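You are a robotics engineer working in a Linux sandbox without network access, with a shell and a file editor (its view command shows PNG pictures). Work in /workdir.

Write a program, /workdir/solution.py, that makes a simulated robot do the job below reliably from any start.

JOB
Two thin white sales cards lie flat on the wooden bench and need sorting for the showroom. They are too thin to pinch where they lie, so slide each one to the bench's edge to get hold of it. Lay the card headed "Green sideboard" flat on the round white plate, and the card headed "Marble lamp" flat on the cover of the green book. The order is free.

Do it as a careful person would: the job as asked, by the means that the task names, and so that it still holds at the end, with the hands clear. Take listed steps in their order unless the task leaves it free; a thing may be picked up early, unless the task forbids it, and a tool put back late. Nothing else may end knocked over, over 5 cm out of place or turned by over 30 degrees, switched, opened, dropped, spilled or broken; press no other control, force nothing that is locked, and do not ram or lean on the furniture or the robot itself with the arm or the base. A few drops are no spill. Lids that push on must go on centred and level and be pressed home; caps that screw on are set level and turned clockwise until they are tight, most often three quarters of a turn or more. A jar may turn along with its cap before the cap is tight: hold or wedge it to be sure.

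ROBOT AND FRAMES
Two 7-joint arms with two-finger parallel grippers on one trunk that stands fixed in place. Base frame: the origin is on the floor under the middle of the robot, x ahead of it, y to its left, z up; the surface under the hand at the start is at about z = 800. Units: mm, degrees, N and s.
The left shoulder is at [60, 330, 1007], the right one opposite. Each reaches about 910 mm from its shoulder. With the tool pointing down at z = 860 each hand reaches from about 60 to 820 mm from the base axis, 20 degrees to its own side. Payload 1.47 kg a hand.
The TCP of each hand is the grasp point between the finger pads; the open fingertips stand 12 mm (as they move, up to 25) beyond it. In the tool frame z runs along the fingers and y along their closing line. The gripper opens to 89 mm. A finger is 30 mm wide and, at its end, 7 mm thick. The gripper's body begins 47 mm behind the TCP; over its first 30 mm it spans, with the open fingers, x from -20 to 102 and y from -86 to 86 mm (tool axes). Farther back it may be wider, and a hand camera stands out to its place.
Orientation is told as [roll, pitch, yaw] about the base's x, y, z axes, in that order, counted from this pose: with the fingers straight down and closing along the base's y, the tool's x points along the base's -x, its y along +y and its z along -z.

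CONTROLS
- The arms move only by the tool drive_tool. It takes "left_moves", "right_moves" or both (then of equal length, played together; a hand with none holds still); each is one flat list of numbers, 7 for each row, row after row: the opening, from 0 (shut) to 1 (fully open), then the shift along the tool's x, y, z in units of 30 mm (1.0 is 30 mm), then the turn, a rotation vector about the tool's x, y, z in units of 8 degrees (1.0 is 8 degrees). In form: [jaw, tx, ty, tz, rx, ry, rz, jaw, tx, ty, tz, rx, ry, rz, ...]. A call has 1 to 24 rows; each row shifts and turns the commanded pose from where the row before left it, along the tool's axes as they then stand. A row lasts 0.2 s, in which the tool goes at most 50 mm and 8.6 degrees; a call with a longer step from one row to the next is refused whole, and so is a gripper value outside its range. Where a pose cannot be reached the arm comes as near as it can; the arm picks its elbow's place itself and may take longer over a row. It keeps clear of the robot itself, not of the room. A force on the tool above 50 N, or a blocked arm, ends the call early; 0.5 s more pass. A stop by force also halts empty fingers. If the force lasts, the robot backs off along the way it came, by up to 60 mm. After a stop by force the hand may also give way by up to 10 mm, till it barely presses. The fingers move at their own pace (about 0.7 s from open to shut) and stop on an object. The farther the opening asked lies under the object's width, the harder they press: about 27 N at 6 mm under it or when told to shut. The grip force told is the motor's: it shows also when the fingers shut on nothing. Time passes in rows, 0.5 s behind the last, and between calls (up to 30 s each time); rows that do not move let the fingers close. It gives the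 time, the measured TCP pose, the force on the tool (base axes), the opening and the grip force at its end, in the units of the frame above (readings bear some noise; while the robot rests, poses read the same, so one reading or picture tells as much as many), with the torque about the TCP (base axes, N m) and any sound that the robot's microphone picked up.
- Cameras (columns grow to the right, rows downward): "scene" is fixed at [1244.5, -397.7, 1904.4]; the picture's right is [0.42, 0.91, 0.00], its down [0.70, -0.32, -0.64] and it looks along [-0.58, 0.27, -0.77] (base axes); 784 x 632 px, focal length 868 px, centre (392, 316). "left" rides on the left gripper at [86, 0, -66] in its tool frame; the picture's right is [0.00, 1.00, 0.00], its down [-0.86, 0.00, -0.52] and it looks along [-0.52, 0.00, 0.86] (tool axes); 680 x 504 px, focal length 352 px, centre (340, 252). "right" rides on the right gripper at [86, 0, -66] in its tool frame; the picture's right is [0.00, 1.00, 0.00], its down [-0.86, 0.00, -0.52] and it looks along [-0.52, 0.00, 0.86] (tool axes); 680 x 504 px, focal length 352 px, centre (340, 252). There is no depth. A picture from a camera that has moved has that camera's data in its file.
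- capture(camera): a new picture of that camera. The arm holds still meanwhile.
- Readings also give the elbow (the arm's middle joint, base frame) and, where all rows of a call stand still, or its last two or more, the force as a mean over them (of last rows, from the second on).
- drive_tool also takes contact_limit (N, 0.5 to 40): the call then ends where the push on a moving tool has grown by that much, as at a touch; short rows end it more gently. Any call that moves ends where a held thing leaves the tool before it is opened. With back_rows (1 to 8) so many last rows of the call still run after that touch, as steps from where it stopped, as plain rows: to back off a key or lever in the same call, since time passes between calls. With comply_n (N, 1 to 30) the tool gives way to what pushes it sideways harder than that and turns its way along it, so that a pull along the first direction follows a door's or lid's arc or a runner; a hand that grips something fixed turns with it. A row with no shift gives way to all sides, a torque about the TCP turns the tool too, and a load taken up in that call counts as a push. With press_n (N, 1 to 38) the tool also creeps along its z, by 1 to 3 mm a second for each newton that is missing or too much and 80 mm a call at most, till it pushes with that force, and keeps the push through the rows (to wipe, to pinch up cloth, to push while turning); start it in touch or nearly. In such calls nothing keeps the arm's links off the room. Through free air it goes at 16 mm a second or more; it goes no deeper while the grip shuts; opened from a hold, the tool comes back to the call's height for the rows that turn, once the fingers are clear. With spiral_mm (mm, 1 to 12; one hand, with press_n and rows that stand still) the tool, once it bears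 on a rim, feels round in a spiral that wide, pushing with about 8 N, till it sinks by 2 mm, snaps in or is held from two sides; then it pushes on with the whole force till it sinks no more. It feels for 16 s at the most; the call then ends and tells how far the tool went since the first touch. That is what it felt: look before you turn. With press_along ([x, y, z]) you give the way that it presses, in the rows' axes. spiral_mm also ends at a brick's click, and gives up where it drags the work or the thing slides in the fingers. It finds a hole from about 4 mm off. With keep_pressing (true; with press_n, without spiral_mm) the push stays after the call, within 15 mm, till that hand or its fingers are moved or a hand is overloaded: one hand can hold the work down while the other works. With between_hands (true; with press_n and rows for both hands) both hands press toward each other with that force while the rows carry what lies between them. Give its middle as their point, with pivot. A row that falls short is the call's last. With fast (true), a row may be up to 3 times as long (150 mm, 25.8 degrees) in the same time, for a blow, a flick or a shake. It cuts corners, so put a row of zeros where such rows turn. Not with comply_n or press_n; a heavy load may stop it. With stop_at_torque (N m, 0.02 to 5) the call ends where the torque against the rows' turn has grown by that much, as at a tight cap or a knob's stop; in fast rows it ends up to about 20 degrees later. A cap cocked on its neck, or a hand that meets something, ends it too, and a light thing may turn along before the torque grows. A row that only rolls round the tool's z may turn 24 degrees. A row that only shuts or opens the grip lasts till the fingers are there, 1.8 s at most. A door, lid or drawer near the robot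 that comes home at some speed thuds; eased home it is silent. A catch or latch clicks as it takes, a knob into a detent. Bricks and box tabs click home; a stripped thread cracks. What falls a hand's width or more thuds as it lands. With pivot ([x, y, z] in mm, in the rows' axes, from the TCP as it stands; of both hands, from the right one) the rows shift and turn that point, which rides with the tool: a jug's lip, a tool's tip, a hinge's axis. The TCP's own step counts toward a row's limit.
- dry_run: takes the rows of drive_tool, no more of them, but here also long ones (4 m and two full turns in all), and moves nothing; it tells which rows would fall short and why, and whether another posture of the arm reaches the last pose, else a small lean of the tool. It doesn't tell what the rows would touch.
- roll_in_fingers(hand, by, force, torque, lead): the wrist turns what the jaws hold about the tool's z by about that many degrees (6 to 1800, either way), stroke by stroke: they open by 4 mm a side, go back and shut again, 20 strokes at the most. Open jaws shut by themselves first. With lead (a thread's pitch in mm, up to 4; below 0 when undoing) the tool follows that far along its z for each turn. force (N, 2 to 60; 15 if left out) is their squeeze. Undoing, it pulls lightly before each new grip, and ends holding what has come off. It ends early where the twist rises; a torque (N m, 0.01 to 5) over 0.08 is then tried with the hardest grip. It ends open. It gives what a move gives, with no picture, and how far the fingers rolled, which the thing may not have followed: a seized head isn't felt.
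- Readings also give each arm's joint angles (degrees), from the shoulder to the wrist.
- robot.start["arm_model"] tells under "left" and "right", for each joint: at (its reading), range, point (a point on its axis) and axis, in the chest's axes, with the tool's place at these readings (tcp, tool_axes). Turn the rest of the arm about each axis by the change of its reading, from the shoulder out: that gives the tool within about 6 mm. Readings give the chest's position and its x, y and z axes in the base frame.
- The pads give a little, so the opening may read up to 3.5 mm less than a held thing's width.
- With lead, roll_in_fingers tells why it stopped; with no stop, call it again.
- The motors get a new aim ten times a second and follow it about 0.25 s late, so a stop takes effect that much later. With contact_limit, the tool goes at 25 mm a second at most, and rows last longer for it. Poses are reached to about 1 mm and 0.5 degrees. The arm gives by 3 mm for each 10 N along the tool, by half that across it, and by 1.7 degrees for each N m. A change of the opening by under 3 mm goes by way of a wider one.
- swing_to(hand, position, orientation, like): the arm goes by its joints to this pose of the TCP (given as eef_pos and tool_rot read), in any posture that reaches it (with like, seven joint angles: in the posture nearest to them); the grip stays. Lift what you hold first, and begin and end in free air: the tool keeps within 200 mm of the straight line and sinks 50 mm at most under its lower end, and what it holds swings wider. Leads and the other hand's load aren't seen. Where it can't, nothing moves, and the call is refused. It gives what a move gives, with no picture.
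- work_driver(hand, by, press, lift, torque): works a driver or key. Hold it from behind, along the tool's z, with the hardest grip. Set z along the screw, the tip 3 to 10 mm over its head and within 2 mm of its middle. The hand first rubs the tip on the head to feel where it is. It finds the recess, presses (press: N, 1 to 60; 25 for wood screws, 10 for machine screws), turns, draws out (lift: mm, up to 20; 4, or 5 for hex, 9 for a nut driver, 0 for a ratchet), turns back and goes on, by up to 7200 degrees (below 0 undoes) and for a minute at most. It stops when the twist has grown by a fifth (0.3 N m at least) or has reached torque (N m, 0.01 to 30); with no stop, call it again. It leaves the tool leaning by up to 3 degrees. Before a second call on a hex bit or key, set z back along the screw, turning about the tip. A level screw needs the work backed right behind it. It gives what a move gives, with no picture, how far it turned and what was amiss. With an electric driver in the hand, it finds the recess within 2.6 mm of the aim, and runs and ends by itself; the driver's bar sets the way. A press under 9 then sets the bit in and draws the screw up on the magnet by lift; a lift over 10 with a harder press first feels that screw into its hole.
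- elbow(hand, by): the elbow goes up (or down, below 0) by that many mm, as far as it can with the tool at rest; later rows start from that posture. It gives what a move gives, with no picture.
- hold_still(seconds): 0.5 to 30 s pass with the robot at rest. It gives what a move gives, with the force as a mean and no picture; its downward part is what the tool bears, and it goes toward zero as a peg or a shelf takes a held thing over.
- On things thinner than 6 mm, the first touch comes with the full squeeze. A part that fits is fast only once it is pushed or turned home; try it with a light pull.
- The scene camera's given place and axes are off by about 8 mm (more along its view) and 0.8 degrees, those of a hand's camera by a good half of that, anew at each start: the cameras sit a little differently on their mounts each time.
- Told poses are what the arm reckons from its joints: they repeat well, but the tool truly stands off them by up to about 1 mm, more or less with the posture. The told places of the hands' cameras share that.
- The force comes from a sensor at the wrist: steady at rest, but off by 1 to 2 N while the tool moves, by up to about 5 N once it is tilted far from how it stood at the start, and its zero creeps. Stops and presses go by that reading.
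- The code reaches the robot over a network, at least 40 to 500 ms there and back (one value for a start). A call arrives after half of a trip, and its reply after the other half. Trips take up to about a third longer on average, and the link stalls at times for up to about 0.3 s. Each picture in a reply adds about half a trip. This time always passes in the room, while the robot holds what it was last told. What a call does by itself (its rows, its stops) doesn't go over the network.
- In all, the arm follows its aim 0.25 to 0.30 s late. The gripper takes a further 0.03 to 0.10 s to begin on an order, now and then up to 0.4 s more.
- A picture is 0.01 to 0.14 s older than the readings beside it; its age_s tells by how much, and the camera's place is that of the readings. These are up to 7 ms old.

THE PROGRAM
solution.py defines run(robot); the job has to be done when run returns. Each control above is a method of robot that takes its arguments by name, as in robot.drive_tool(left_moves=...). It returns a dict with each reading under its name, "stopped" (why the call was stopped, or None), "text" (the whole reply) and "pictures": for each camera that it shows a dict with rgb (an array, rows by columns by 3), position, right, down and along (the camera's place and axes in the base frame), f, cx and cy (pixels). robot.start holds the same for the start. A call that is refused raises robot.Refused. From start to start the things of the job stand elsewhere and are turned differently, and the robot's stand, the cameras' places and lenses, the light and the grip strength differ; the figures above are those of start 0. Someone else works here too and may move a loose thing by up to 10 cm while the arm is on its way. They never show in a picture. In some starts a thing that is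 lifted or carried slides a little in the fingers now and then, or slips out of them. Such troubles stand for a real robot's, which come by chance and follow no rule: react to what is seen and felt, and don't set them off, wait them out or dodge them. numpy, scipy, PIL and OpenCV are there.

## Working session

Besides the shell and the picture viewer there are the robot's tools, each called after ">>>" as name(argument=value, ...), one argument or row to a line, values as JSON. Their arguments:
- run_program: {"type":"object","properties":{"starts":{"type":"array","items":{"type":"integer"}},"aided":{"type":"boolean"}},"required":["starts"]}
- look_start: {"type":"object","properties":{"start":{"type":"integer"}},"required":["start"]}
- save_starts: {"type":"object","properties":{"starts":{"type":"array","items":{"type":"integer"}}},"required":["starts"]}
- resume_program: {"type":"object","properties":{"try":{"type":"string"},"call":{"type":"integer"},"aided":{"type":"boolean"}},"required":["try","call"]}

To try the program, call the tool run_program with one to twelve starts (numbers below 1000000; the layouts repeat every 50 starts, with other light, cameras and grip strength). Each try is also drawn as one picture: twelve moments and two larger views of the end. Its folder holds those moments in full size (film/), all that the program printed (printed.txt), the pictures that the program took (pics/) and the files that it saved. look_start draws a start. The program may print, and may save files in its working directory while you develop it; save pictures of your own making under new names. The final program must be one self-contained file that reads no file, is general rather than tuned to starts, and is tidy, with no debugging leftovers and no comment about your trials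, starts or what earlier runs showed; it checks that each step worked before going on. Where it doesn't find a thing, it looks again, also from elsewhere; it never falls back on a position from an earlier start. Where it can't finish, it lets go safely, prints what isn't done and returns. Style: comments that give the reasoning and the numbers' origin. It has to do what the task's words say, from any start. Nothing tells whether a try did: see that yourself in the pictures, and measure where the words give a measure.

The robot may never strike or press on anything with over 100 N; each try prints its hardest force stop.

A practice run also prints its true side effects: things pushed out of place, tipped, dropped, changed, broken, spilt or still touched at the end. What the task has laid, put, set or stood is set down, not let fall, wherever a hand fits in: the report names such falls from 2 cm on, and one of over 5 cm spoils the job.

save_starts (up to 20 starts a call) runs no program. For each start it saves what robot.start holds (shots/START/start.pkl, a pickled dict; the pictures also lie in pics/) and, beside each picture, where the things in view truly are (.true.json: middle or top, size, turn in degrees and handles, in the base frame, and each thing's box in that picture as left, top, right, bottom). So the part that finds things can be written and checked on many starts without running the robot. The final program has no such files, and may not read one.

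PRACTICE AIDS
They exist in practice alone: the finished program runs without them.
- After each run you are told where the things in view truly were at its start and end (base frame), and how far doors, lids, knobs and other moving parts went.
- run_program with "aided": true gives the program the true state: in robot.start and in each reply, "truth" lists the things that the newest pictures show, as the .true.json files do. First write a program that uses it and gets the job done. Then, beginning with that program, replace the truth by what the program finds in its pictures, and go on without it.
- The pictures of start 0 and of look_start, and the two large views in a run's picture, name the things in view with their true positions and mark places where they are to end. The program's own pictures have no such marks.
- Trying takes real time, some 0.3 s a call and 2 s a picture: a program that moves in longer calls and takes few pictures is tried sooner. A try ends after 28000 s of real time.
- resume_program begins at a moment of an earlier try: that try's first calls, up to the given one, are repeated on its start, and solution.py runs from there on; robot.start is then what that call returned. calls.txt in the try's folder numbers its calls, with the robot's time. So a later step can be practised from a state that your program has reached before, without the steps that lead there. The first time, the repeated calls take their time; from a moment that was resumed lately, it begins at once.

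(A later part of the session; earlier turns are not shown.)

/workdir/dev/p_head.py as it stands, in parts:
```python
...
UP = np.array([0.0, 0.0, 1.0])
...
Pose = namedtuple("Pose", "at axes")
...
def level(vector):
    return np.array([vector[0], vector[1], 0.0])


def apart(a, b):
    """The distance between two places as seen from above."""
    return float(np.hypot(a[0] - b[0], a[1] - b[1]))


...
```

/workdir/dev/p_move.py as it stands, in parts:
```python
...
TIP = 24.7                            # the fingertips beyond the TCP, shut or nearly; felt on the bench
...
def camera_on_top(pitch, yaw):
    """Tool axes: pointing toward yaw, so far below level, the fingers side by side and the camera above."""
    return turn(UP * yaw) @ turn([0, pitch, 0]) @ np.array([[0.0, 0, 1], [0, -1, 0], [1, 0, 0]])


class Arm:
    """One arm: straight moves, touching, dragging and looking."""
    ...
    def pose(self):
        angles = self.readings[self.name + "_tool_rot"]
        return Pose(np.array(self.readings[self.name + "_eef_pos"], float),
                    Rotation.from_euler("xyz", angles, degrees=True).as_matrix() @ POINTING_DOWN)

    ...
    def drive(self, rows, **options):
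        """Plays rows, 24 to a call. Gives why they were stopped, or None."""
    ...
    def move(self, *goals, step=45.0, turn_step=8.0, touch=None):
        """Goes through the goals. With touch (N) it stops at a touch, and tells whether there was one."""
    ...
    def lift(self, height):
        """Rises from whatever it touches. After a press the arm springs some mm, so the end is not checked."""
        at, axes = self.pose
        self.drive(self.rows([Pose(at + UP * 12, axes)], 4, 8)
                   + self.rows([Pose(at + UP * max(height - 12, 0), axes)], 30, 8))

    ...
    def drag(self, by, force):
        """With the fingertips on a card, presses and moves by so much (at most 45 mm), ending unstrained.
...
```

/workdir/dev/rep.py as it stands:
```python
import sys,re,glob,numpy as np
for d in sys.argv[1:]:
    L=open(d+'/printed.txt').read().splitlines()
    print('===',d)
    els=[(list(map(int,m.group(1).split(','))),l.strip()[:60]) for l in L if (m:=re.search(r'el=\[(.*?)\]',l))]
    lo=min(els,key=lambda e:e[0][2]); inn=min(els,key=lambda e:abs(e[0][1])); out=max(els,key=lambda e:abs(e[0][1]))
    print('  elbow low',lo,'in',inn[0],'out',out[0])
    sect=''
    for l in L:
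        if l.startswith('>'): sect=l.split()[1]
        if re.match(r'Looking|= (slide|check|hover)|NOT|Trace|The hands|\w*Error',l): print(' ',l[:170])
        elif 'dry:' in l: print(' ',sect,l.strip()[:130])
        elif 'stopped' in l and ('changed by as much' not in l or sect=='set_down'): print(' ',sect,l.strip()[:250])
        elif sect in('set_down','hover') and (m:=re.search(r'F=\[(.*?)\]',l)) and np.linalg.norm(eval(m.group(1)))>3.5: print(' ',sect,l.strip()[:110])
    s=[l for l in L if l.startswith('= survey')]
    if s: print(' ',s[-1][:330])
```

```bash
cd /workdir; python3 dev/rep.py runs/012_start*
```

```text
=== runs/012_start2
  elbow low ([-190, 491, 1023], '[41] t=71.3 drive l [264.6, 321.8, 1026.6] F=[-0.1, 1.3, 0.4') in [174, -112, 1174] out [14, -554, 1198]
  survey [8] dry: left hand would fall short: row 2 (row 2: joint 2, 4 at its end (1 is at the shoulder); short by 16.0 mm and 0.0 degrees;
  survey [9] dry: left hand would fall short: row 2 (row 2: joint 2, 4 at its end (1 is at the shoulder); short by 70.0 mm and 5.0 degrees;
  Looking again: "Marble lamp" is not under the fingertips
  = slide Marbl [ 284.1 -105.3  797.8] err [ 0.1  0.7 -2.2] yerr -1.1 tilt 0.3/0 edge [ 269.5 -114.2  799.2]
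  = check_hold held [-0.9 -0.  39. ] Marbl [ 329.1 -105.1  850.4] err [ 0.1  0.9 -0.6] yerr -0.4 tilt 9.2/9
  = hover yaw -44
  = check_hold held [-1.3 -0.  38. ] Marbl [634.4 -39.7 862.7] err [ 0.4  1.3 -0.3] yerr -0.4 tilt 25.1/25
  = slide Green [283.1 122.3 799.7] err [ 2.1 -1.7 -0.3] yerr -0.6 tilt 0.4/0 edge [268.9 124.5 799.2]
  = check_hold held [-1.8  0.  37. ] Green [327.8 124.2 850.9] err [ 0.8 -0.8 -0.1] yerr -1.2 tilt 9.2/9
  check_hold [175] dry: right hand would fall short: row 2 (row 2: the arm is stretched; short by 8.0 mm and 0.0 degrees; no clear posture reac
  = hover yaw 44
  = check_hold held [-1.7  0.  35.5] Green [615.3 426.4 857. ] err [-0.7 -0.6 -0. ] yerr -1.0 tilt 28.3/28
  = survey Green [608.  418.2 808.8] err [-0.  -0.8 -0.2] yerr -0.8 tilt 2.0/3 | plate [610.7 420.5 819.2] err [-0.3 -0.5 -0.8] | Marbl [628.2 -38.7 828.1] err [ 0.2 -0.7  0.1] yerr -0.9 tilt 1.8/0 | book [630.5 -34.2 822.7] err [ 0.5 -0.2 -5.3] yerr -0.5 tilt 0.0/0 | edge [268.9 124.5 799.2] -0.7
=== runs/012_start3
  elbow low ([-132, 511, 1145], '[36] t=58.1 drive l [315.0, 220.5, 1030.4] F=[-1.1, -0.3, 1.') in [141, -163, 1240] out [-57, -542, 1180]
  = slide Green [331.1 105.2 800.5] err [ 0.1 -1.8  0.5] yerr 0.0 tilt 0.3/0 edge [316.5 107.2 800.2]
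  = check_hold held [-2.3 -0.  36. ] Green [376.5 107.1 850.4] err [0.5 1.1 0.4] yerr -0.6 tilt 9.4/9
  = hover yaw 34
  = check_hold held [-2.9 -0.  36.3] Green [634.5 330.9 858.8] err [-0.5  0.9 -0.2] yerr -0.4 tilt 29.0/29
  = slide Marbl [ 334.6 -104.1  798.9] err [ 0.6  1.9 -1.1] yerr -0.5 tilt 0.5/0 edge [ 321.  -145.8  800.2]
  = check_hold held [-0.9  0.  38.2] Marbl [ 378.3 -105.2  852.3] err [-0.7  0.8  0.3] yerr 0.6 tilt 8.9/9
  = hover yaw 13
  = check_hold held [-2.   0.  38.7] Marbl [657.7  53.9 860.1] err [-0.3 -0.1  0.1] yerr -0.4 tilt 26.0/26
  = survey Green [632.8 322.4 811.4] err [-1.2 -0.6  2.4] yerr 0.5 tilt 4.5/3 | plate [628.5 326.7 820.2] err [-2.5 -0.3  0.2] | Marbl [657.9  49.8 829.8] err [-1.1 -0.2  1.8] yerr -0.0 tilt 1.8/0 | book [651.8  53.  826. ] err [-0.2 -0.  -2. ] yerr 0.2 tilt 0.0/0 | edge [ 321.  -145.8  800.2] -0.2
=== runs/012_start4
  elbow low ([-90, 545, 1147], '[56] t=96.2 drive l [299.8, 183.6, 1030.3] F=[0.2, 0.6, -0.4') in [129, 129, 1215] out [-90, 545, 1147]
  = slide Green [295.5 106.1 800.2] err [ 0.5 -0.9  0.2] yerr -0.6 tilt 0.4/0 edge [267.1  89.8 799.9]
  = check_hold held [-2.3 -0.  49. ] Green [339.9 108.2 849.2] err [-1.1  1.2  0.2] yerr 0.1 tilt 9.5/9
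  = hover yaw 20
  = check_hold held [-2.5  0.  51.9] Green [652.9 170.3 858.2] err [ 0.9  1.3 -0.8] yerr -0.3 tilt 25.1/25
  = slide Marbl [ 282.3 -104.8  798.6] err [-0.7  4.2 -1.4] yerr 0.1 tilt 0.4/0 edge [ 268.1 -115.6  799.9]
  = check_hold held [-5.4  0.  38. ] Marbl [ 328.  -110.3  851.7] err [-0.  -1.3 -1.3] yerr -0.3 tilt 9.0/9
  = hover yaw -9
  = check_hold held [-5.7 -0.  38.1] Marbl [ 588.8 -104.2  860.9] err [-0.2 -1.2 -0.1] yerr 0.1 tilt 26.7/27
  = survey Green [639.8 176.6 812.7] err [-0.2 -0.4  2.7] yerr -0.3 tilt 4.8/3 | plate [643.5 168.4 819.9] err [-0.5 -0.6 -0.1] | Marbl [ 586.1 -105.4  827.8] err [-0.9  1.6 -0.2] yerr 0.1 tilt 1.7/0 | book [ 582.6 -102.9  823.6] err [-0.4  1.1 -4.4] yerr 0.0 tilt 0.0/0 | edge [ 268.1 -115.6  799.9] -0.0
=== runs/012_start5
  elbow low ([-36, -547, 1187], '[115] t=188.0 drive r [389.0, -380.6, 1150.4] F=[0.0, 0.0, 0') in [138, 155, 1235] out [-36, -547, 1187]
  Looking again: "Green sideboard" is not under the fingertips
  = slide Green [338.  104.5 799.8] err [ 2.  -1.5 -0.2] yerr 0.4 tilt 0.7/0 edge [318.2  38.5 800.4]
  = check_hold held [-1.4 -0.  40.2] Green [380.9 105.1 851.1] err [-0.1  0.1  0.1] yerr -0.2 tilt 9.4/9
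  hover [113] t=184.4 drive l [600.9, 209.5, 879.7] F=[-0.1, 0.4, 4.6] w=0.3 q=[14, 14, 12, 132, -109, 47, 52] el=[173
  = hover yaw 24
  = check_hold held [-2.3  0.  39.3] Green [631.9 226.  861.9] err [-1.1 -0.   0.9] yerr 0.1 tilt 26.9/27
  set_down [117] t=190.1 drive l [600.1, 210.5, 874.4] F=[-0.2, 0.1, 4.8] w=0.3 q=[13, 14, 11, 132, -109, 46, 51] el=[175
  set_down [118] t=191.6 drive l [600.4, 210.3, 861.5] F=[-0.5, -0.2, 5.3] w=0.3 q=[14, 16, 11, 131, -110, 47, 52] el=[18
  set_down [119] t=193.1 drive l [600.3, 210.3, 861.5] F=[-0.1, 0.0, 4.6] w=22.1 q=[14, 16, 11, 131, -109, 47, 52] el=[18
  set_down [120] t=196.8 drive l [555.2, 190.7, 842.7] F=[-0.1, 0.3, 3.6] w=22.1 q=[10, 11, 13, 134, -89, 32, 34] el=[163
  set_down [121] t=198.7 drive l [536.4, 181.6, 923.7] F=[-0.1, 0.3, 3.6] w=22.1 q=[11, -2, 14, 137, -69, 34, 16] el=[95,
  slide [147] t=246.1 drive r [358.7, -113.5, 825.2] F=[-1.6, -0.3, 4.1] w=0.0 q=[58, -5, -22, 149, -3, 35, 38] el=[88, -322, 1303] stopped in row 10 (right hand): the force on the tool passed its limit at 50 N (the readings are fro
  Looking again: the drag was stopped in row 10 (right hand): the force on the tool passed its limit at 50 N (the readings are from after the stop); the commanded pose is n
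  = slide Marbl [ 336.4 -102.1  799. ] err [ 1.4  1.9 -1. ] yerr 0.2 tilt 0.4/0 edge [ 320.3 -108.2  800.4]
  = check_hold held [-1.2  0.  41.4] Marbl [ 382.2 -102.8  852. ] err [ 0.2 -0.8  0. ] yerr 0.2 tilt 9.0/9
  = hover yaw -9
  = check_hold held [-1.4  0.  42.1] Marbl [ 658.6 -150.8  862.9] err [ 1.6 -0.8 -0.1] yerr -0.8 tilt 25.2/25
  = survey Green [623.1 230.3 812. ] err [ 1.1 -0.7  2. ] yerr -0.5 tilt 4.5/3 | plate [625.6 223.4 820.4] err [ 0.6 -0.6  0.4] | Marbl [ 653.9 -157.3  828.4] err [-1.1  0.7  0.4] yerr -0.4 tilt 1.4/0 | book [ 652.2 -150.1  823.8] err [ 0.2 -0.1 -4.2] yerr -0.1 tilt 0.0/0 | edge [ 320.3 -108.2  800.4] 0.1
=== runs/012_start6
  elbow low ([-166, 509, 1082], '[22] t=39.5 drive l [302.6, 304.4, 1030.0] F=[-0.2, -0.2, 0.') in [171, -164, 1228] out [-37, -545, 1189]
  Looking again: "Marble lamp" is not under the fingertips
  = slide Marbl [ 335.5 -105.2  799.7] err [-0.5  1.8 -0.3] yerr 0.1 tilt 0.2/0 edge [ 320.3 -136.7  801. ]
  = check_hold held [-1.7 -0.  39.9] Marbl [ 380.3 -107.4  851.7] err [-0.7  0.6 -0.3] yerr -0.4 tilt 9.0/9
  = hover yaw -10
  = check_hold held [-2.6 -0.  40.3] Marbl [ 693.8 -117.6  863.6] err [-1.2 -0.6  0.6] yerr 0.2 tilt 25.2/25
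  = slide Green [335.4 126.1 799.9] err [-0.6 -0.9 -0.1] yerr 0.1 tilt 0.4/0 edge [318.7 187.7 801. ]
  = check_hold held [-0.8  0.  41.5] Green [381.7 126.4 852.4] err [0.7 0.4 0.4] yerr -0.8 tilt 9.0/9
  = hover yaw 28
  = check_hold held [-0.2 -0.  42.2] Green [657.  264.3 857. ] err [ 1.   0.3 -1. ] yerr -0.4 tilt 28.1/28
  = survey Green [647.6 260.7 810.2] err [-0.4 -0.3  1.2] yerr 0.6 tilt 2.0/3 | plate [649.2 262.  821. ] err [-0.8 -0.   1. ] | Marbl [ 691.3 -121.3  829.3] err [-0.7  0.7  1.3] yerr -0.5 tilt 2.2/0 | book [ 688.  -115.5  825. ] err [-0.   0.5 -3. ] yerr 0.2 tilt 0.0/0 | edge [318.7 187.7 801. ] -0.1
=== runs/012_start7
  elbow low ([60, -551, 1206], '[3] t=8.2 drive r [389.7, -379.3, 1150.5] F=[-0.3, 0.2, -0.3') in [68, -170, 1258] out [60, -551, 1206]
  = slide Green [410.3 103.5 799. ] err [ 2.3 -2.5 -1. ] yerr -0.5 tilt 0.3/0 edge [369.2  14.2 801. ]
  = check_hold held [-2.1 -0.  62.8] Green [452.7 105.3 848. ] err [-1.3  0.3 -0. ] yerr 0.3 tilt 9.4/9
  = hover yaw 20
  = check_hold held [-2.1  0.  63.3] Green [746.8 143.1 858.2] err [-0.2  0.1  0.2] yerr -0.8 tilt 24.2/24
  = slide Marbl [ 400.5 -103.6  800.4] err [0.5 2.4 0.4] yerr -0.4 tilt 0.3/0 edge [ 367.8 -162.1  801. ]
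  = check_hold held [-2.7  0.  55.7] Marbl [ 445.7 -106.5  850.1] err [-0.3 -0.5  0.1] yerr -0.6 tilt 9.2/9
  = hover yaw -5
  = check_hold held [-3.4 -0.  56.9] Marbl [ 736.4 -151.3  859.9] err [ 0.4 -1.3 -0.1] yerr -0.1 tilt 22.1/22
  = survey Green [737.4 145.3 809.4] err [-0.6 -0.7  0.4] yerr -0.4 tilt 2.6/4 | plate [739.2 141.7 821. ] err [-0.8 -1.3  1. ] | Marbl [ 732.2 -153.3  830.5] err [-1.8  0.7  2.5] yerr -0.5 tilt 1.2/0 | book [ 730.2 -152.1  824. ] err [-0.8 -0.1 -4. ] yerr -0.0 tilt 0.0/0 | edge [ 367.8 -162.1  801. ] -0.2
```

```bash
cd /workdir && sed -n '/> slide Marble/,/= slide/p' runs/012_start5/printed.txt | cut -c1-330; grep -n "" runs/012_start5/calls.txt | sed -n 175,190p | cut -c1-400; for n in 2 5 6; do echo "== $n"; grep -B8 -A22 "not under" runs/012_start$n/printed.txt | grep -E "= survey|Looking|stopped" | cut -c1-200; done
```

```text
> slide Marble lamp  
    [138] t=222.4 drive r [396.7, -191.2, 925.1] F=[0.4, 0.4, 0.1] w=88.8 q=[42, -32, -17, 159, -33, 36, 50] el=[-15, -416, 1282] 
    [140] t=225.4 drive r [462.2, -192.1, 866.1] F=[-0.1, 0.2, -0.3] w=0.0 q=[52, 0, -33, 135, -1, 45, 20] el=[109, -314, 1300] 
    [141] t=228.2 drive r [462.7, -191.1, 825.0] F=[0.1, 0.2, 0.0] w=0.0 q=[51, 6, -32, 137, 6, 38, 15] el=[128, -290, 1294] stopped in row 11 (right hand): the force on the tool changed by as much as was asked; the commanded
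    [143] t=233.7 drive r [428.0, -163.0, 824.8] F=[-0.6, 0.5, 13.1] w=0.0 q=[54, 1, -29, 142, 2, 36, 23] el=[112, -303, 1299] 
    [144] t=238.9 drive r [391.5, -136.5, 824.7] F=[-2.1, 0.4, 13.3] w=0.0 q=[56, -2, -26, 146, -1, 36, 31] el=[98, -314, 1302] 
    [146] t=243.4 drive r [367.9, -119.9, 824.6] F=[-2.8, 2.0, 11.4] w=0.0 q=[57, -4, -23, 148, -2, 35, 36] el=[91, -320, 1303] 
    [147] t=246.1 drive r [358.7, -113.5, 825.2] F=[-1.6, -0.3, 4.1] w=0.0 q=[58, -5, -22, 149, -3, 35, 38] el=[88, -322, 1303] stopped in row 10 (right hand): the force on the tool passed its limit at 50 N (the readings are fro
Looking again: the drag was stopped in row 10 (right hand): the force on the tool passed its limit at 50 N (the readings are from after the stop); the commanded pose is now the measured one
> withdraw
    [148] t=249.0 drive r [359.3, -113.0, 930.2] F=[0.2, 0.1, -0.2] w=0.0 q=[55, -18, -18, 141, -7, 56, 42] el=[48, -377, 1301] 
    [149] t=251.3 drive r [389.9, -380.9, 1149.4] F=[0.0, 0.1, 0.3] w=88.8 q=[41, -52, -28, 127, -28, 82, 18] el=[-77, -480, 1224] 
> survey
    [151] t=253.6 drive l [541.0, 229.6, 1019.9] F=[-0.1, -0.5, 2.1] w=88.8 q=[49, -19, -34, 135, -31, 35, 36] el=[47, 390, 1298] 
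    [153] t=258.0 drive l [390.1, 379.7, 1149.9] F=[0.1, -0.1, 1.6] w=88.8 q=[41, -52, -28, 128, -28, 82, 19] el=[-78, 481, 1223] 
    [155] t=261.1 drive r [301.0, -137.5, 1020.1] F=[-0.1, 0.2, 0.1] w=88.8 q=[45, -53, 7, 157, -21, 57, 59] el=[-87, -469, 1226] 
    [158] t=265.0 drive r [570.7, -151.7, 1019.0] F=[-0.2, 0.1, 0.0] w=88.8 q=[36, -6, -13, 125, -22, 34, 37] el=[84, -328, 1304] 
= survey Green [622.6 230.3 811.8] err [ 0.6 -0.7  1.8] yerr -0.5 tilt 4.3/3 | plate [625.  223.4 820.9] err [-0.  -0.6  0.9] | Marbl [ 349.5 -113.9  802. ] err [0.5 0.1 2. ] yerr 0.3 tilt 2.3/0 | book [ 652.1 -150.2  824.8] err [ 0.1 -0.2 -3.2] yerr -0.0 tilt 0.0/0 | edge [ 320.8 -149.7  800.4] 0.1
    [161] t=269.5 drive r [316.9, -102.5, 987.4] F=[0.1, 0.2, 0.1] w=88.8 q=[46, -38, 5, 152, -18, 52, 60] el=[-40, -426, 1270] 
> slide Marble lamp  
    [164] t=271.1 drive r [296.2, -114.5, 925.7] F=[0.4, -0.2, 0.1] w=88.8 q=[46, -39, 6, 163, -21, 43, 65] el=[-44, -431, 1267] 
    [166] t=274.1 drive r [360.1, -113.9, 864.4] F=[0.0, 0.3, 0.1] w=0.0 q=[49, -10, -13, 146, -3, 44, 38] el=[68, -340, 1304] 
    [167] t=276.8 drive r [360.4, -113.8, 825.2] F=[0.2, -0.1, 0.8] w=0.0 q=[49, -4, -13, 148, -2, 36, 37] el=[87, -317, 1303] stopped in row 10 (right hand): the force on the tool changed by as much as was asked; the commanded
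    [169] t=280.5 drive r [346.9, -102.5, 824.8] F=[-1.1, 2.2, 12.7] w=0.0 q=[50, -6, -12, 150, -1, 35, 39] el=[83, -319, 1304] 
    [171] t=283.6 drive r [345.9, -104.1, 912.9] F=[0.0, 0.1, -0.2] w=0.0 q=[48, -17, -10, 143, -3, 53, 41] el=[44, -362, 1303] 
= slide Marbl [ 336.4 -102.1  799. ] err [ 1.4  1.9 -1. ] yerr 0.2 tilt 0.4/0 edge [ 320.3 -108.2  800.4]
175:175 292.1 s drive_tool
176:176 292.3 s capture
177:177 296.1 s drive_tool
178:178 297.2 s drive_tool
179:179 298.9 s drive_tool
180:180 301.0 s drive_tool
181:181 301.1 s capture
182:182 301.6 s dry_run
183:183 304.3 s drive_tool
184:184 304.5 s dry_run
185:185 307.6 s drive_tool
186:186 307.7 s capture
187:187 312.1 s drive_tool
188:188 313.0 s drive_tool
189:189 314.1 s drive_tool
190:190 315.6 s drive_tool
== 2
= survey Green [346.6 320.4 801.4] err [-0.4  0.4  1.4] yerr -0.9 tilt 2.0/0 | Marbl [ 420.1 -110.5  799.6] err [ 0.1 -0.5 -0.4] yerr -0.4 tilt 2.0/0 | plate [610.4 420.9 819.2] err [-0.6 -0.1 -0.8] |
    [82] t=133.5 drive r [432.4, -110.4, 824.0] F=[0.0, 0.4, 0.1] w=0.0 q=[85, 11, -54, 135, 14, 40, 20] el=[110, -248, 1289] stopped in row 11 (right hand): the force on the tool changed by as much a
Looking again: "Marble lamp" is not under the fingertips
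= survey Green [346.7 320.5 801.3] err [-0.3  0.5  1.3] yerr -0.9 tilt 2.1/0 | Marbl [ 349.2 -177.   800.9] err [0.2 1.  0.9] yerr -0.2 tilt 1.7/0 | plate [610.5 421.  819.2] err [-0.5  0.  -0.8] | bo
    [108] t=176.5 drive r [361.2, -180.0, 824.7] F=[-0.3, 0.2, 1.2] w=0.0 q=[93, -27, -70, 153, -37, 44, 54] el=[115, -442, 1277] stopped in row 11 (right hand): the force on the tool changed by as mu
== 5
= survey Green [403.2  68.1 801.5] err [ 0.2 -0.9  1.5] yerr -0.1 tilt 2.0/0 | Marbl [ 450.7 -190.7  801.4] err [-0.3  0.3  1.4] yerr -0.0 tilt 2.8/0 | plate [625.2 223.3 820.4] err [ 0.2 -0.7  0.4] |
    [64] t=99.8 drive l [415.9, 67.7, 824.7] F=[-0.4, 0.2, 0.8] w=0.0 q=[30, 8, 6, 134, -2, 39, 38] el=[136, 279, 1290] stopped in row 10 (left hand): the force on the tool changed by as much as was a
Looking again: "Green sideboard" is not under the fingertips
= survey Green [453.9  69.9 801.2] err [-0.1 -1.1  1.2] yerr 0.1 tilt 1.3/0 | Marbl [ 450.5 -191.1  801.2] err [-0.5 -0.1  1.2] yerr 0.2 tilt 2.2/0 | plate [625.6 223.2 820.4] err [ 0.6 -0.8  0.4] | b
    [92] t=141.9 drive l [467.2, 71.3, 824.7] F=[0.1, 0.1, 0.8] w=0.0 q=[39, 14, -7, 124, 2, 42, 31] el=[160, 257, 1278] stopped in row 10 (left hand): the force on the tool changed by as much as was 
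== 6
= survey Green [379.1 294.9 802. ] err [-0.9 -0.1  2. ] yerr 0.5 tilt 2.6/0 | Marbl [ 473.8 -231.5  801.6] err [-0.2  0.5  1.6] yerr 0.1 tilt 2.6/0 | plate [649.3 261.9 821. ] err [-0.7 -0.1  1. ] | b
    [63] t=90.2 drive r [485.5, -230.9, 824.1] F=[-0.1, -0.2, -0.1] w=0.0 q=[119, -27, -105, 132, -37, 47, 40] el=[175, -433, 1261] stopped in row 10 (right hand): the force on the tool changed by as 
Looking again: "Marble lamp" is not under the fingertips
= survey Green [379.3 295.1 801.6] err [-0.7  0.1  1.6] yerr 0.4 tilt 2.0/0 | Marbl [ 437.8 -193.5  802.2] err [0.8 0.5 2.2] yerr 0.2 tilt 2.0/0 | plate [649.4 261.9 821. ] err [-0.6 -0.1  1. ] | book
    [89] t=125.8 drive r [448.8, -192.8, 824.5] F=[-0.5, -0.5, 1.6] w=0.0 q=[116, -26, -97, 138, -38, 46, 48] el=[168, -429, 1266] stopped in row 10 (right hand): the force on the tool changed by as m
```

```bash
cd /workdir && sed -n 140,149p runs/012_start5/calls.txt; cat dev/p_head.py dev/p_see.py dev/p_move.py > solution.py; cat >> solution.py <<'E'

def run(robot):
    a=Arm.__new__(Arm); a.robot,a.name,a.readings,a.gap,a.held=robot,'right',dict(robot.start),0.0,None
    def show(t):
        r=a.readings; print(t,r['time_s'],r['right_eef_pos'],r['right_wrist_force'],r['right_wrist_torque'],(r['stopped'] or '')[:90])
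    show('begin')
    for i,by in enumerate([(-23.5,16.6,0),(23.5,-16.6,0)]*4):
        try: a.drag(np.array(by,float),12)
        except Trouble as t: print(t)
        show('drag')
        if i==0: print(a.readings['text'])
        if i in (1,3):
            a.readings.update(robot.hold_still(seconds=0.5)); show('  hold')
            a.readings.update(robot.hold_still(seconds=1)); show('  hold')
    a.lift(50)
E
```

```text
140 225.4 s drive_tool
141 228.2 s drive_tool
142 228.4 s capture
143 233.7 s drive_tool
144 238.9 s drive_tool
145 239.0 s capture
146 243.4 s drive_tool
147 246.1 s drive_tool
148 249.0 s drive_tool
149 251.3 s drive_tool
```

>>> resume_program(
  try="runs/012_start5",
  call=146,
  aided=true,
)

```text
start 5: the program ran to its end; ended at 283 s after 13 calls; force stops 1, the hardest at 50 N; side effects: none; picture: runs/013_start5/film.png
truly, at the start (base frame, mm): sideboard sales card middle [403.0, 69.0, 800.0], turned -58.0 degrees; side plate middle [625.0, 224.0, 810.0], turned -155.0 degrees; lamp sales card middle [451.0, -191.0, 800.0], turned -116.0 degrees; dark linen book middle [652.0, -150.0, 814.0], turned -117.0 degrees; right cabinet door middle [856.0, -115.0, 1000.0], turned to 0.0 degrees (shut 0.0, open 100.0); kitchen scale tare button middle [629.0, -465.0, 819.0], slid to -0.0 (shut 0.0, open 2.0)
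truly, at the end (base frame, mm): sideboard sales card middle [622.0, 231.0, 810.0], turned -35.0 degrees; side plate middle [625.0, 224.0, 810.0], turned -155.0 degrees; lamp sales card middle [377.0, -131.0, 800.0], turned -115.0 degrees; dark linen book middle [652.0, -150.0, 814.0], turned -117.0 degrees; kitchen scale tare button middle [629.0, -465.0, 819.0], slid to -0.0 (shut 0.0, open 2.0); kitchen scale middle [715.0, -410.0, 809.0], turned -90.0 degrees
truly, parts that move: right cabinet door turns from 0 (shut) to 100 (open) degrees: 0 at the start, 0 to 0 on the way, 0 at the end; kitchen scale tare button slides from 0 (shut) to 2 (open) mm: -0 at the start, -0 to -0 on the way, -0 at the end; left cabinet door turns from 0 (shut) to 100 (open) degrees: 0 at the start, 0 to 0 on the way, 0 at the end; ink pad lid turns from 0 (shut) to 175 (open) degrees: -0 at the start, -0 to -0 on the way, -0 at the end
begin 243.4 [367.9, -120.0, 824.7] [-2.8, 2.0, 11.4] [0.1, 0.11, -0.07] 
drag 247.5 [344.6, -104.0, 824.9] [-1.4, 0.2, 13.2] [0.01, 0.13, -0.03] 
time_s: 247.5
left_eef_pos: [389.9, 380.1, 1150.2]
left_tool_rot: [-0.1, 20.0, -180.0]
left_wrist_force: [0.1, -0.3, 1.7]
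left_wrist_torque: [-0.01, 0.08, 0.01]
left_width: 88.8
left_gripper_force: 0.1
left_joint angles: [40.6, -52.0, -27.5, 127.3, -28.2, 81.6, 18.6]
left_elbow: [-77.9, 480.1, 1224.1]
right_eef_pos: [344.6, -104.0, 824.9]
right_tool_rot: [-0.8, 0.3, 179.9]
right_wrist_force: [-1.4, 0.2, 13.2]
right_wrist_torque: [0.01, 0.13, -0.03]
right_width: 0.0
right_gripper_force: 17.1
right_joint angles: [58.4, -6.3, -20.5, 150.3, -3.1, 34.9, 40.7]
right_elbow: [84.1, -324.9, 1304.1]
right joints allow a turn about the tool's z of: [130.0, -220.0]
chest position: [-0.2, -0.2, 1007.1]
chest axes: [[1.0, 0.0, 0.0002], [0.0, 1.0, 0.0], [-0.0002, 0.0, 1.0]]
drag 251.6 [370.1, -121.8, 824.6] [2.0, -1.1, 10.8] [-0.04, 0.04, -0.01] 
  hold 252.8 [369.9, -121.7, 824.6] [1.6, -0.7, 10.5] [-0.04, 0.04, 0.0] 
  hold 254.4 [369.8, -121.6, 824.6] [1.3, -0.7, 10.9] [0.0, 0.04, 0.0] 
drag 258.6 [344.3, -103.4, 824.7] [-2.0, 2.4, 12.7] [0.12, 0.07, -0.04] 
drag 262.7 [370.0, -121.8, 824.7] [2.1, -1.3, 11.1] [-0.05, 0.08, 0.05] 
  hold 263.8 [369.8, -121.7, 824.7] [1.9, -0.9, 10.9] [-0.05, 0.06, 0.02] 
  hold 265.5 [369.6, -121.6, 824.7] [1.1, -0.9, 11.0] [0.0, 0.02, 0.0] 
the drag was stopped in row 9 (right hand): the force on the tool passed its limit at 50 N (the readings are from after the stop); the commanded pose is now the measured one
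drag 267.8 [363.0, -116.4, 825.0] [-0.1, 0.0, 0.1] [0.01, 0.0, -0.01] stopped in row 9 (right hand): the force on the tool passed its limit at 50 N (the reading
drag 271.9 [389.9, -131.7, 824.9] [1.3, -0.6, 10.7] [-0.02, 0.09, 0.02] 
drag 276.0 [364.9, -113.8, 825.0] [-1.0, 1.0, 11.3] [0.05, 0.15, -0.04] 
drag 280.1 [389.9, -131.0, 825.0] [1.9, -1.2, 11.0] [-0.03, 0.14, 0.04]
```

```bash
cd /workdir && cat dev/p_head.py dev/p_see.py dev/p_move.py > solution.py; cat >> solution.py <<'E'

def run(robot):
    a=Arm.__new__(Arm); a.robot,a.name,a.readings,a.gap,a.held=robot,'right',dict(robot.start),0.0,None
    def show(t):
        r=a.readings; print(t,r['time_s'],r['right_eef_pos'],r['right_wrist_force'],r['right_wrist_torque'],(r['stopped'] or '')[:60])
    A,B=np.array([392,-136.,0]),np.array([346,-104.,0])
    still=[[0.0]*7]
    for mode in ('press','depth'):
      for i in range(24):
        at,axes=a.pose; by=level((B if i%2==0 else A)-at)
        rows=a.rows([Pose(at+by,axes)],3.2,8)
        try:
            if mode=='press': st=a.drive(still*3+rows+still,press_n=12,contact_limit=14)
            else:
                a.readings.update(robot.hold_still(seconds=0.5))
                dz=(12-a.readings['right_wrist_force'][2])*0.3
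                a.drive([[0,0,0,dz/30,0,0,0]])
                st=a.drive(rows+still,contact_limit=14)
        except robot.Refused as e: print(e); break
        if st or i%6==0: show(f'{mode} {i}')
        if st:
            a.readings.update(robot.hold_still(seconds=0.5)); show('   hold')
    a.lift(50)
E
```

```text
(no output)
```

>>> resume_program(
  try="runs/012_start5",
  call=146,
  aided=true,
)

```text
start 5: the program ran to its end; ended at 456 s after 123 calls; force stops 0; side effects: none; picture: runs/014_start5/film.png
truly, at the start (base frame, mm): sideboard sales card middle [403.0, 69.0, 800.0], turned -58.0 degrees; side plate middle [625.0, 224.0, 810.0], turned -155.0 degrees; lamp sales card middle [451.0, -191.0, 800.0], turned -116.0 degrees; dark linen book middle [652.0, -150.0, 814.0], turned -117.0 degrees; right cabinet door middle [856.0, -115.0, 1000.0], turned to 0.0 degrees (shut 0.0, open 100.0); kitchen scale tare button middle [629.0, -465.0, 819.0], slid to -0.0 (shut 0.0, open 2.0)
truly, at the end (base frame, mm): sideboard sales card middle [622.0, 231.0, 810.0], turned -35.0 degrees; side plate middle [625.0, 224.0, 810.0], turned -155.0 degrees; lamp sales card middle [395.0, -132.0, 800.0], turned -114.0 degrees; dark linen book middle [652.0, -150.0, 814.0], turned -117.0 degrees; kitchen scale tare button middle [629.0, -465.0, 819.0], slid to -0.0 (shut 0.0, open 2.0); kitchen scale middle [715.0, -410.0, 809.0], turned -90.0 degrees
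truly, parts that move: right cabinet door turns from 0 (shut) to 100 (open) degrees: 0 at the start, 0 to 0 on the way, 0 at the end; kitchen scale tare button slides from 0 (shut) to 2 (open) mm: -0 at the start, -0 to -0 on the way, -0 at the end
): the force on the tool changed
   hold 294.3 [355.1, -107.7, 825.0] [-0.3, 0.0, 1.3] [-0.02, 0.0, 0.0] 
press 18 295.7 [355.1, -107.4, 825.2] [0.1, 0.0, 1.2] [-0.03, 0.03, 0.01] stopped in row 4 (right hand): the force on the tool changed
   hold 296.8 [355.1, -107.4, 825.2] [-0.2, -0.1, 1.3] [0.0, 0.0, 0.0] 
press 19 298.2 [355.2, -107.3, 825.2] [0.5, 0.4, 1.0] [-0.04, 0.05, 0.0] stopped in row 4 (right hand): the force on the tool changed
   hold 299.4 [355.3, -107.3, 825.2] [0.1, 0.0, 1.4] [-0.03, 0.06, 0.0] 
press 20 300.7 [355.3, -107.2, 825.2] [0.0, 0.1, 1.2] [-0.01, 0.0, 0.0] stopped in row 4 (right hand): the force on the tool changed
   hold 301.8 [355.4, -107.1, 825.2] [-0.4, -0.2, 1.5] [-0.01, 0.0, 0.0] 
press 21 303.1 [355.5, -107.0, 825.2] [-0.1, -0.1, 1.1] [-0.01, 0.01, 0.0] stopped in row 4 (right hand): the force on the tool changed
   hold 304.3 [355.5, -107.0, 825.2] [-0.3, 0.1, 1.2] [-0.06, 0.01, 0.0] 
press 22 305.5 [355.6, -106.9, 825.2] [0.0, -0.2, 1.1] [0.0, 0.02, 0.0] stopped in row 3 (right hand): the force on the tool changed
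   hold 306.6 [355.4, -106.8, 825.2] [0.0, -0.1, 1.2] [-0.01, 0.03, 0.0] 
press 23 308.0 [355.6, -106.7, 825.2] [0.2, 0.2, 1.1] [-0.01, 0.02, -0.01] stopped in row 4 (right hand): the force on the tool changed
   hold 309.1 [355.6, -106.7, 825.2] [0.0, 0.0, 1.1] [0.0, 0.01, -0.01] 
depth 0 312.9 [349.0, -102.7, 824.8] [3.0, -1.0, 7.0] [-0.02, 0.07, 0.0] 
depth 6 350.9 [351.5, -106.0, 824.8] [4.8, -3.2, 12.2] [-0.09, 0.09, 0.03] 
depth 12 388.4 [350.7, -106.3, 824.7] [4.3, -2.9, 10.8] [-0.05, 0.07, 0.03] 
depth 13 394.7 [386.9, -131.5, 825.2] [-0.3, -0.7, 1.4] [-0.01, 0.0, -0.01] stopped in row 17 (right hand): the force on the tool change
   hold 395.9 [387.0, -131.2, 825.2] [-0.2, -0.3, 1.1] [-0.01, 0.05, 0.0] 
depth 16 413.4 [376.5, -124.2, 825.1] [-0.9, 0.4, 2.1] [-0.02, 0.08, -0.02] stopped in row 8 (right hand): the force on the tool changed
   hold 414.6 [377.0, -124.4, 825.2] [-0.4, 0.3, 1.2] [-0.01, 0.04, -0.01] 
depth 18 425.4 [348.5, -104.9, 825.0] [2.8, -1.7, 7.0] [0.0, 0.06, 0.02] 
depth 19 430.6 [372.5, -121.4, 825.2] [-0.1, -0.7, 1.5] [-0.03, 0.01, 0.0] stopped in row 12 (right hand): the force on the tool change
   hold 431.8 [372.6, -121.1, 825.2] [0.0, -0.3, 0.9] [-0.03, 0.06, 0.0] 
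depth 21 441.7 [365.3, -116.1, 824.9] [0.0, -0.7, 1.7] [-0.05, 0.06, -0.01] stopped in row 10 (right hand): the force on the tool change
   hold 442.9 [365.8, -115.8, 825.0] [-0.4, 0.1, 1.0] [-0.02, 0.04, 0.0]
```

```bash
cd /workdir && cut -c1-150 runs/014_start5/printed.txt | head -30; ls runs/014_start5/film
```

```text
press 0 246.7 [348.9, -105.8, 825.0] [3.9, -1.8, 10.3] [-0.03, 0.0, 0.01] 
press 2 256.3 [352.9, -109.7, 825.1] [-0.4, -0.1, 1.0] [-0.04, -0.02, 0.0] stopped in row 21 (right hand): the force on the tool change
   hold 257.5 [353.0, -109.5, 825.1] [0.1, -0.1, 0.7] [0.0, 0.03, 0.0] 
press 3 258.8 [353.1, -109.4, 825.1] [0.1, -0.2, 1.5] [-0.01, 0.08, 0.01] stopped in row 4 (right hand): the force on the tool changed
   hold 259.9 [353.1, -109.3, 825.1] [-0.1, -0.2, 1.0] [0.01, 0.03, 0.01] 
press 4 261.1 [353.3, -109.2, 825.1] [-0.1, -0.4, 1.5] [0.01, 0.04, 0.01] stopped in row 3 (right hand): the force on the tool changed
   hold 262.3 [353.5, -109.4, 825.1] [-0.1, 0.0, 1.4] [-0.03, 0.03, 0.01] 
press 5 263.6 [353.6, -109.3, 825.1] [0.3, 0.2, 0.7] [-0.03, 0.03, 0.0] stopped in row 4 (right hand): the force on the tool changed
   hold 264.7 [353.6, -109.3, 825.1] [-0.1, -0.2, 1.4] [-0.01, 0.03, 0.01] 
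press 6 266.0 [353.8, -109.1, 825.1] [0.1, -0.3, 2.3] [0.01, 0.07, 0.0] stopped in row 3 (right hand): the force on the tool changed
   hold 267.2 [353.8, -109.1, 825.1] [0.3, -0.1, 1.3] [0.0, 0.07, 0.0] 
press 7 268.6 [353.9, -109.0, 825.1] [0.1, 0.1, 1.0] [-0.02, 0.02, 0.01] stopped in row 4 (right hand): the force on the tool changed
   hold 269.7 [353.9, -109.0, 825.1] [0.0, -0.3, 1.3] [0.02, 0.03, 0.0] 
press 8 271.1 [354.0, -108.9, 825.1] [0.2, -0.1, 0.8] [0.01, 0.02, 0.01] stopped in row 4 (right hand): the force on the tool changed
   hold 272.2 [353.9, -108.8, 825.2] [0.1, -0.2, 1.4] [0.01, 0.05, 0.01] 
press 9 273.5 [354.0, -108.8, 825.2] [0.1, 0.0, 0.9] [-0.02, 0.03, 0.0] stopped in row 3 (right hand): the force on the tool changed
   hold 274.6 [354.1, -108.7, 825.2] [0.0, 0.0, 1.3] [-0.06, 0.05, 0.0] 
press 10 275.9 [354.1, -108.6, 825.2] [0.3, -0.2, 1.1] [0.03, 0.04, 0.0] stopped in row 3 (right hand): the force on the tool changed
   hold 277.0 [354.1, -108.6, 825.2] [-0.4, -0.3, 1.5] [0.01, 0.01, -0.01] 
press 11 278.3 [354.3, -108.5, 825.2] [0.2, -0.1, 1.8] [0.01, 0.07, 0.01] stopped in row 3 (right hand): the force on the tool changed
   hold 279.5 [354.3, -108.4, 825.2] [0.1, 0.0, 1.5] [-0.02, 0.02, 0.0] 
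press 12 280.9 [354.4, -108.3, 825.2] [0.2, 0.2, 1.0] [-0.02, 0.01, 0.01] stopped in row 4 (right hand): the force on the tool changed
   hold 282.0 [354.4, -108.3, 825.2] [0.0, 0.0, 1.3] [-0.01, 0.02, -0.01] 
press 13 283.4 [354.6, -108.2, 825.0] [-0.2, -0.1, 1.2] [0.0, -0.02, 0.0] stopped in row 4 (right hand): the force on the tool changed
   hold 284.6 [354.6, -108.2, 825.0] [-0.1, -0.1, 1.2] [-0.01, 0.02, 0.0] 
press 14 285.8 [354.7, -108.2, 825.0] [0.2, -0.1, 1.3] [0.01, 0.03, 0.01] stopped in row 3 (right hand): the force on the tool changed
   hold 286.9 [354.7, -108.1, 825.0] [-0.1, 0.1, 1.5] [-0.03, 0.03, 0.01] 
press 15 288.2 [354.8, -108.0, 825.0] [0.1, -0.2, 1.1] [0.02, 0.02, -0.01] stopped in row 3 (right hand): the force on the tool changed
   hold 289.4 [354.8, -108.0, 825.0] [-0.1, -0.1, 1.5] [-0.02, 0.03, 0.0] 
press 16 290.7 [354.9, -107.8, 825.0] [0.1, 0.1, 0.9] [-0.03, 0.02, 0.0] stopped in row 4 (right hand): the force on the tool changed
00_239s.png
01_256s.png
02_271s.png
03_286s.png
04_302s.png
05_319s.png
06_357s.png
07_377s.png
08_397s.png
09_419s.png
10_442s.png
11_456s.png
```

```bash
cd /workdir && cat dev/p_head.py dev/p_see.py dev/p_move.py > solution.py; cat >> solution.py <<'E'

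def run(robot):
    a=Arm.__new__(Arm); a.robot,a.name,a.readings,a.gap,a.held=robot,'right',dict(robot.start),0.0,None
    def show(t):
        r=a.readings; print(t,r['time_s'],r['right_eef_pos'],r['right_wrist_force'],r['right_wrist_torque'],(r['stopped'] or '')[:60])
    def card():
        r=robot.capture(camera='right'); t=[t for t in r['truth'] if 'lamp' in t['name']][0]; return np.array(t['centre']),t['yaw']
    A,B=np.array([400,-140.,0]),np.array([346,-104.,0])
    still=[[0.0]*7]
    for i in range(10):
        by=(B-A)/10*(1 if i%2==0 else -1)
        for k in range(10 if i else 4):
            at,axes=a.pose
            st=a.drive(a.rows([Pose(at+by,axes)],3.3,8))
            F=a.readings['right_wrist_force']
            if st or np.hypot(*F[:2])>8 or not 6<F[2]<18: show(f'short {i} {k}')
        a.drive(still*4,press_n=12)
    for force,step in ((12,3.2),(8,3.2),(6,3.2),(6,2.0),(4,2.0)):
        n=0; lag=[]
        for i in range(20):
            if a.readings['right_wrist_force'][2]<force-3 or i==0: a.drive(still*5,press_n=force)
            at,axes=a.pose; by=level((B if i%2==0 else A)-at)
            if i<2: c0,_=card()
            st=a.drive(a.rows([Pose(at+by,axes)],step,8)+still,press_n=force,contact_limit=12)
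            if i<2: c1,y=card(); lag.append((round(apart(c0,c1),1),round(apart(at,a.pose.at),1)))
            n+=bool(st)
        print(force,step,'stops',n,lag)
    a.lift(50)
E
```

```text
(no output)
```

>>> resume_program(
  try="runs/012_start5",
  call=146,
  aided=true,
)

```text
start 5: the program ran to its end; ended at 890 s after 291 calls; force stops 0; side effects: none; picture: runs/015_start5/film.png
truly, at the start (base frame, mm): sideboard sales card middle [403.0, 69.0, 800.0], turned -58.0 degrees; side plate middle [625.0, 224.0, 810.0], turned -155.0 degrees; lamp sales card middle [451.0, -191.0, 800.0], turned -116.0 degrees; dark linen book middle [652.0, -150.0, 814.0], turned -117.0 degrees; right cabinet door middle [856.0, -115.0, 1000.0], turned to 0.0 degrees (shut 0.0, open 100.0); kitchen scale tare button middle [629.0, -465.0, 819.0], slid to -0.0 (shut 0.0, open 2.0)
truly, at the end (base frame, mm): sideboard sales card middle [622.0, 231.0, 810.0], turned -35.0 degrees; side plate middle [625.0, 224.0, 810.0], turned -155.0 degrees; lamp sales card middle [394.0, -61.0, 800.0], turned -119.0 degrees; dark linen book middle [652.0, -150.0, 814.0], turned -117.0 degrees; kitchen scale tare button middle [629.0, -465.0, 819.0], slid to -0.0 (shut 0.0, open 2.0); kitchen scale middle [715.0, -410.0, 809.0], turned -90.0 degrees
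truly, parts that move: right cabinet door turns from 0 (shut) to 100 (open) degrees: 0 at the start, 0 to 0 on the way, 0 at the end; kitchen scale tare button slides from 0 (shut) to 2 (open) mm: -0 at the start, -0 to -0 on the way, -0 at the end
12 3.2 stops 10 [(18.6, 16.2), (13.0, 13.4)]
8 3.2 stops 15 [(54.9, 60.4), (9.8, 7.8)]
6 3.2 stops 4 [(9.2, 9.9), (36.6, 41.6)]
6 2.0 stops 3 [(26.4, 28.4), (56.6, 60.7)]
4 2.0 stops 0 [(3.6, 31.1), (7.2, 64.2)]
```

```bash
cd /workdir && cat dev/p_head.py dev/p_see.py dev/p_move.py > solution.py; cat >> solution.py <<'E'

def run(robot):
    a=Arm.__new__(Arm); a.robot,a.name,a.readings,a.gap,a.held=robot,'right',dict(robot.start),0.0,None
    def card():
        r=robot.capture(camera='right'); t=[t for t in r['truth'] if 'lamp' in t['name']][0]; return np.array(t['centre'])
    still=[[0.0]*7]
    def press(force):
        for _ in range(4):
            if abs(a.readings['right_wrist_force'][2]-force)<2: break
            a.drive(still*5,press_n=force)
    IN=(np.array([440,-100.,0]),np.array([405,-40.,0])); ED=(np.array([400,-140.,0]),np.array([346,-104.,0]))
    for name,(A,B),force,step,gap,pitch in (('edge',ED,12,3.2,0,90),('in',IN,12,3.2,0,90),('in',IN,7,3.2,0,90),('in',IN,7,1.6,0,90),('in',IN,12,1.6,0,90),('in',IN,10,3.2,20,90),('in',IN,10,3.2,0,80),('edge',ED,7,1.6,0,90)):
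        a.lift(20); c=card(); a.gap=gap
        axes=camera_on_top(pitch,0)
        p=np.array([c[0],c[1],800.])-axes[:,2]*TIP
        a.drive(a.rows([Pose(p+UP*15,axes)],20,8)+still*0); a.move(Pose(p-UP*8,axes),step=4,touch=3)
        n=0; dist=0; fol=[]; c0=card(); lat=[]
        for i in range(24):
            press(force)
            at,axes=a.pose; G=(B if i%2==0 else A); by=level(G-at)
            rows=a.rows([Pose(at+by,axes)],step,8)
            st=None
            for k in range(0,len(rows),24):
                st=a.drive(rows[k:k+24],press_n=force,contact_limit=18)
                if st: break
            dist+=apart(at,a.pose.at); n+=bool(st)
            if not st: lat.append(np.hypot(*a.readings['right_wrist_force'][:2]))
            if i in (1,2):
                c1=card(); fol.append((round(apart(c0,c1)),round(apart(at,a.pose.at)))); c0=c1
            elif i==0: c0=card()
        print(name,force,step,gap,pitch,'stops',n,'in',round(dist),fol,'lat',np.round(np.median(lat),1),'off',np.round(card()-a.pose.at)[:2])
    a.lift(50)
E
```

```text
(no output)
```

>>> resume_program(
  try="runs/012_start5",
  call=146,
  aided=true,
)

```text
start 5: the program ran to its end; ended at 1579 s after 351 calls; force stops 0; side effects: none; picture: runs/016_start5/film.png
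truly, at the start (base frame, mm): sideboard sales card middle [403.0, 69.0, 800.0], turned -58.0 degrees; side plate middle [625.0, 224.0, 810.0], turned -155.0 degrees; lamp sales card middle [451.0, -191.0, 800.0], turned -116.0 degrees; dark linen book middle [652.0, -150.0, 814.0], turned -117.0 degrees; right cabinet door middle [856.0, -115.0, 1000.0], turned to 0.0 degrees (shut 0.0, open 100.0); kitchen scale tare button middle [629.0, -465.0, 819.0], slid to -0.0 (shut 0.0, open 2.0)
truly, at the end (base frame, mm): sideboard sales card middle [622.0, 231.0, 810.0], turned -35.0 degrees; side plate middle [625.0, 224.0, 810.0], turned -155.0 degrees; lamp sales card middle [410.0, -130.0, 800.0], turned -92.0 degrees; dark linen book middle [652.0, -150.0, 814.0], turned -117.0 degrees; kitchen scale tare button middle [629.0, -465.0, 819.0], slid to -0.0 (shut 0.0, open 2.0); kitchen scale middle [715.0, -410.0, 809.0], turned -90.0 degrees
truly, parts that move: right cabinet door turns from 0 (shut) to 100 (open) degrees: 0 at the start, 0 to 0 on the way, 0 at the end; kitchen scale tare button slides from 0 (shut) to 2 (open) mm: -0 at the start, -0 to -0 on the way, -0 at the end
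edge 12 3.2 0 90 stops 0 in 1278 [(56, 56), (53, 54)] lat 5.4 off [4. 5.]
in 12 3.2 0 90 stops 0 in 1392 [(61, 62), (56, 58)] lat 5.4 off [ 4. 10.]
in 7 3.2 0 90 stops 0 in 1603 [(59, 66), (59, 66)] lat 2.9 off [20. 48.]
in 7 1.6 0 90 stops 0 in 1541 [(61, 63), (61, 63)] lat 3.2 off [18. 21.]
in 12 1.6 0 90 stops 0 in 1377 [(59, 60), (58, 58)] lat 5.5 off [0. 4.]
in 10 3.2 20 90 stops 0 in 1387 [(57, 62), (56, 61)] lat 4.8 off [10. 10.]
in 10 3.2 0 80 stops 0 in 1364 [(59, 61), (58, 59)] lat 5.1 off [ 8. 15.]
edge 7 1.6 0 90 stops 0 in 1425 [(59, 59), (55, 56)] lat 3.5 off [13. 10.]
```

```bash
cd /workdir && cat dev/p_head.py dev/p_see.py dev/p_move.py > solution.py; cat >> solution.py <<'E'

def run(robot):
    a=Arm.__new__(Arm); a.robot,a.name,a.readings,a.gap,a.held=robot,'right',dict(robot.start),0.0,None
    def card():
        r=robot.capture(camera='right'); t=[t for t in r['truth'] if 'lamp' in t['name']][0]; return np.array(t['centre'])
    still=[[0.0]*7]
    def fz(): return a.readings['right_wrist_force'][2]
    def repress():
        a.lift(20); c=card(); axes=camera_on_top(90,0)
        p=np.array([c[0]+11,c[1],800.])-axes[:,2]*TIP
        a.drive(a.rows([Pose(p+UP*15,axes)],20,8)); a.move(Pose(p-UP*8,axes),step=4,touch=3)
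    A,B=np.array([369,-121.,0]),np.array([345,-104.,0])
    for mode in ('old','old+limit','depth+limit','depth'):
        ev=[]; F=[]
        for i in range(60):
            if i%20==0 and (i or mode!='old'): repress()
            at,axes=a.pose; by=level((B if i%2==0 else A)-at); slack=by/np.linalg.norm(by)*4.4
            rows=a.rows([Pose(at+by+slack,axes),Pose(at+by,axes)],3.2,8)
            if mode=='old': st=a.drive(still*3+rows+still,press_n=12)
            elif mode=='old+limit':
                if fz()<8: a.drive(still*6,press_n=12)
                st=a.drive(still*3+rows+still,press_n=12,contact_limit=20)
            else:
                if abs(fz()-12)>1.5: a.drive([[0,0,0,(12-fz())*0.01,0,0,0]]+still)
                st=a.drive(rows+still,**({'contact_limit':20} if 'limit' in mode else {}))
            if st: ev.append((i,st[11:17],'50' if '50 N' in st else 'lim',np.round(a.pose.at[:2]).tolist()))
            else: F.append(fz())
        print(mode,ev,'Fz',np.percentile(F,[0,10,50,90,100]).round(1))
    a.lift(50)
E
```

```text
(no output)
```

>>> resume_program(
  try="runs/012_start5",
  call=146,
  aided=true,
)

```text
start 5: the program ran to its end; ended at 1283 s after 310 calls; force stops 2, the hardest at 50 N; side effects: none; picture: runs/017_start5/film.png
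truly, at the start (base frame, mm): sideboard sales card middle [403.0, 69.0, 800.0], turned -58.0 degrees; side plate middle [625.0, 224.0, 810.0], turned -155.0 degrees; lamp sales card middle [451.0, -191.0, 800.0], turned -116.0 degrees; dark linen book middle [652.0, -150.0, 814.0], turned -117.0 degrees; right cabinet door middle [856.0, -115.0, 1000.0], turned to 0.0 degrees (shut 0.0, open 100.0); kitchen scale tare button middle [629.0, -465.0, 819.0], slid to -0.0 (shut 0.0, open 2.0)
truly, at the end (base frame, mm): sideboard sales card middle [622.0, 231.0, 810.0], turned -35.0 degrees; side plate middle [625.0, 224.0, 810.0], turned -155.0 degrees; lamp sales card middle [368.0, -124.0, 800.0], turned -98.0 degrees; dark linen book middle [652.0, -150.0, 814.0], turned -117.0 degrees; kitchen scale tare button middle [629.0, -465.0, 819.0], slid to -0.0 (shut 0.0, open 2.0)
truly, parts that move: right cabinet door turns from 0 (shut) to 100 (open) degrees: 0 at the start, 0 to 0 on the way, 0 at the end; kitchen scale tare button slides from 0 (shut) to 2 (open) mm: -0 at the start, -0 to -0 on the way, -0 at the end
old [(3, 'row 11', '50', [356.0, -112.0])] Fz [10.1 10.5 12.3 13.  13.7]
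old+limit [(14, 'row 10', '50', [358.0, -114.0])] Fz [10.2 10.5 12.1 13.5 14.5]
depth+limit [] Fz [ 7.9  9.6 11.6 12.7 13.4]
depth [] Fz [ 6.1  9.4 11.3 12.3 12.9]
```

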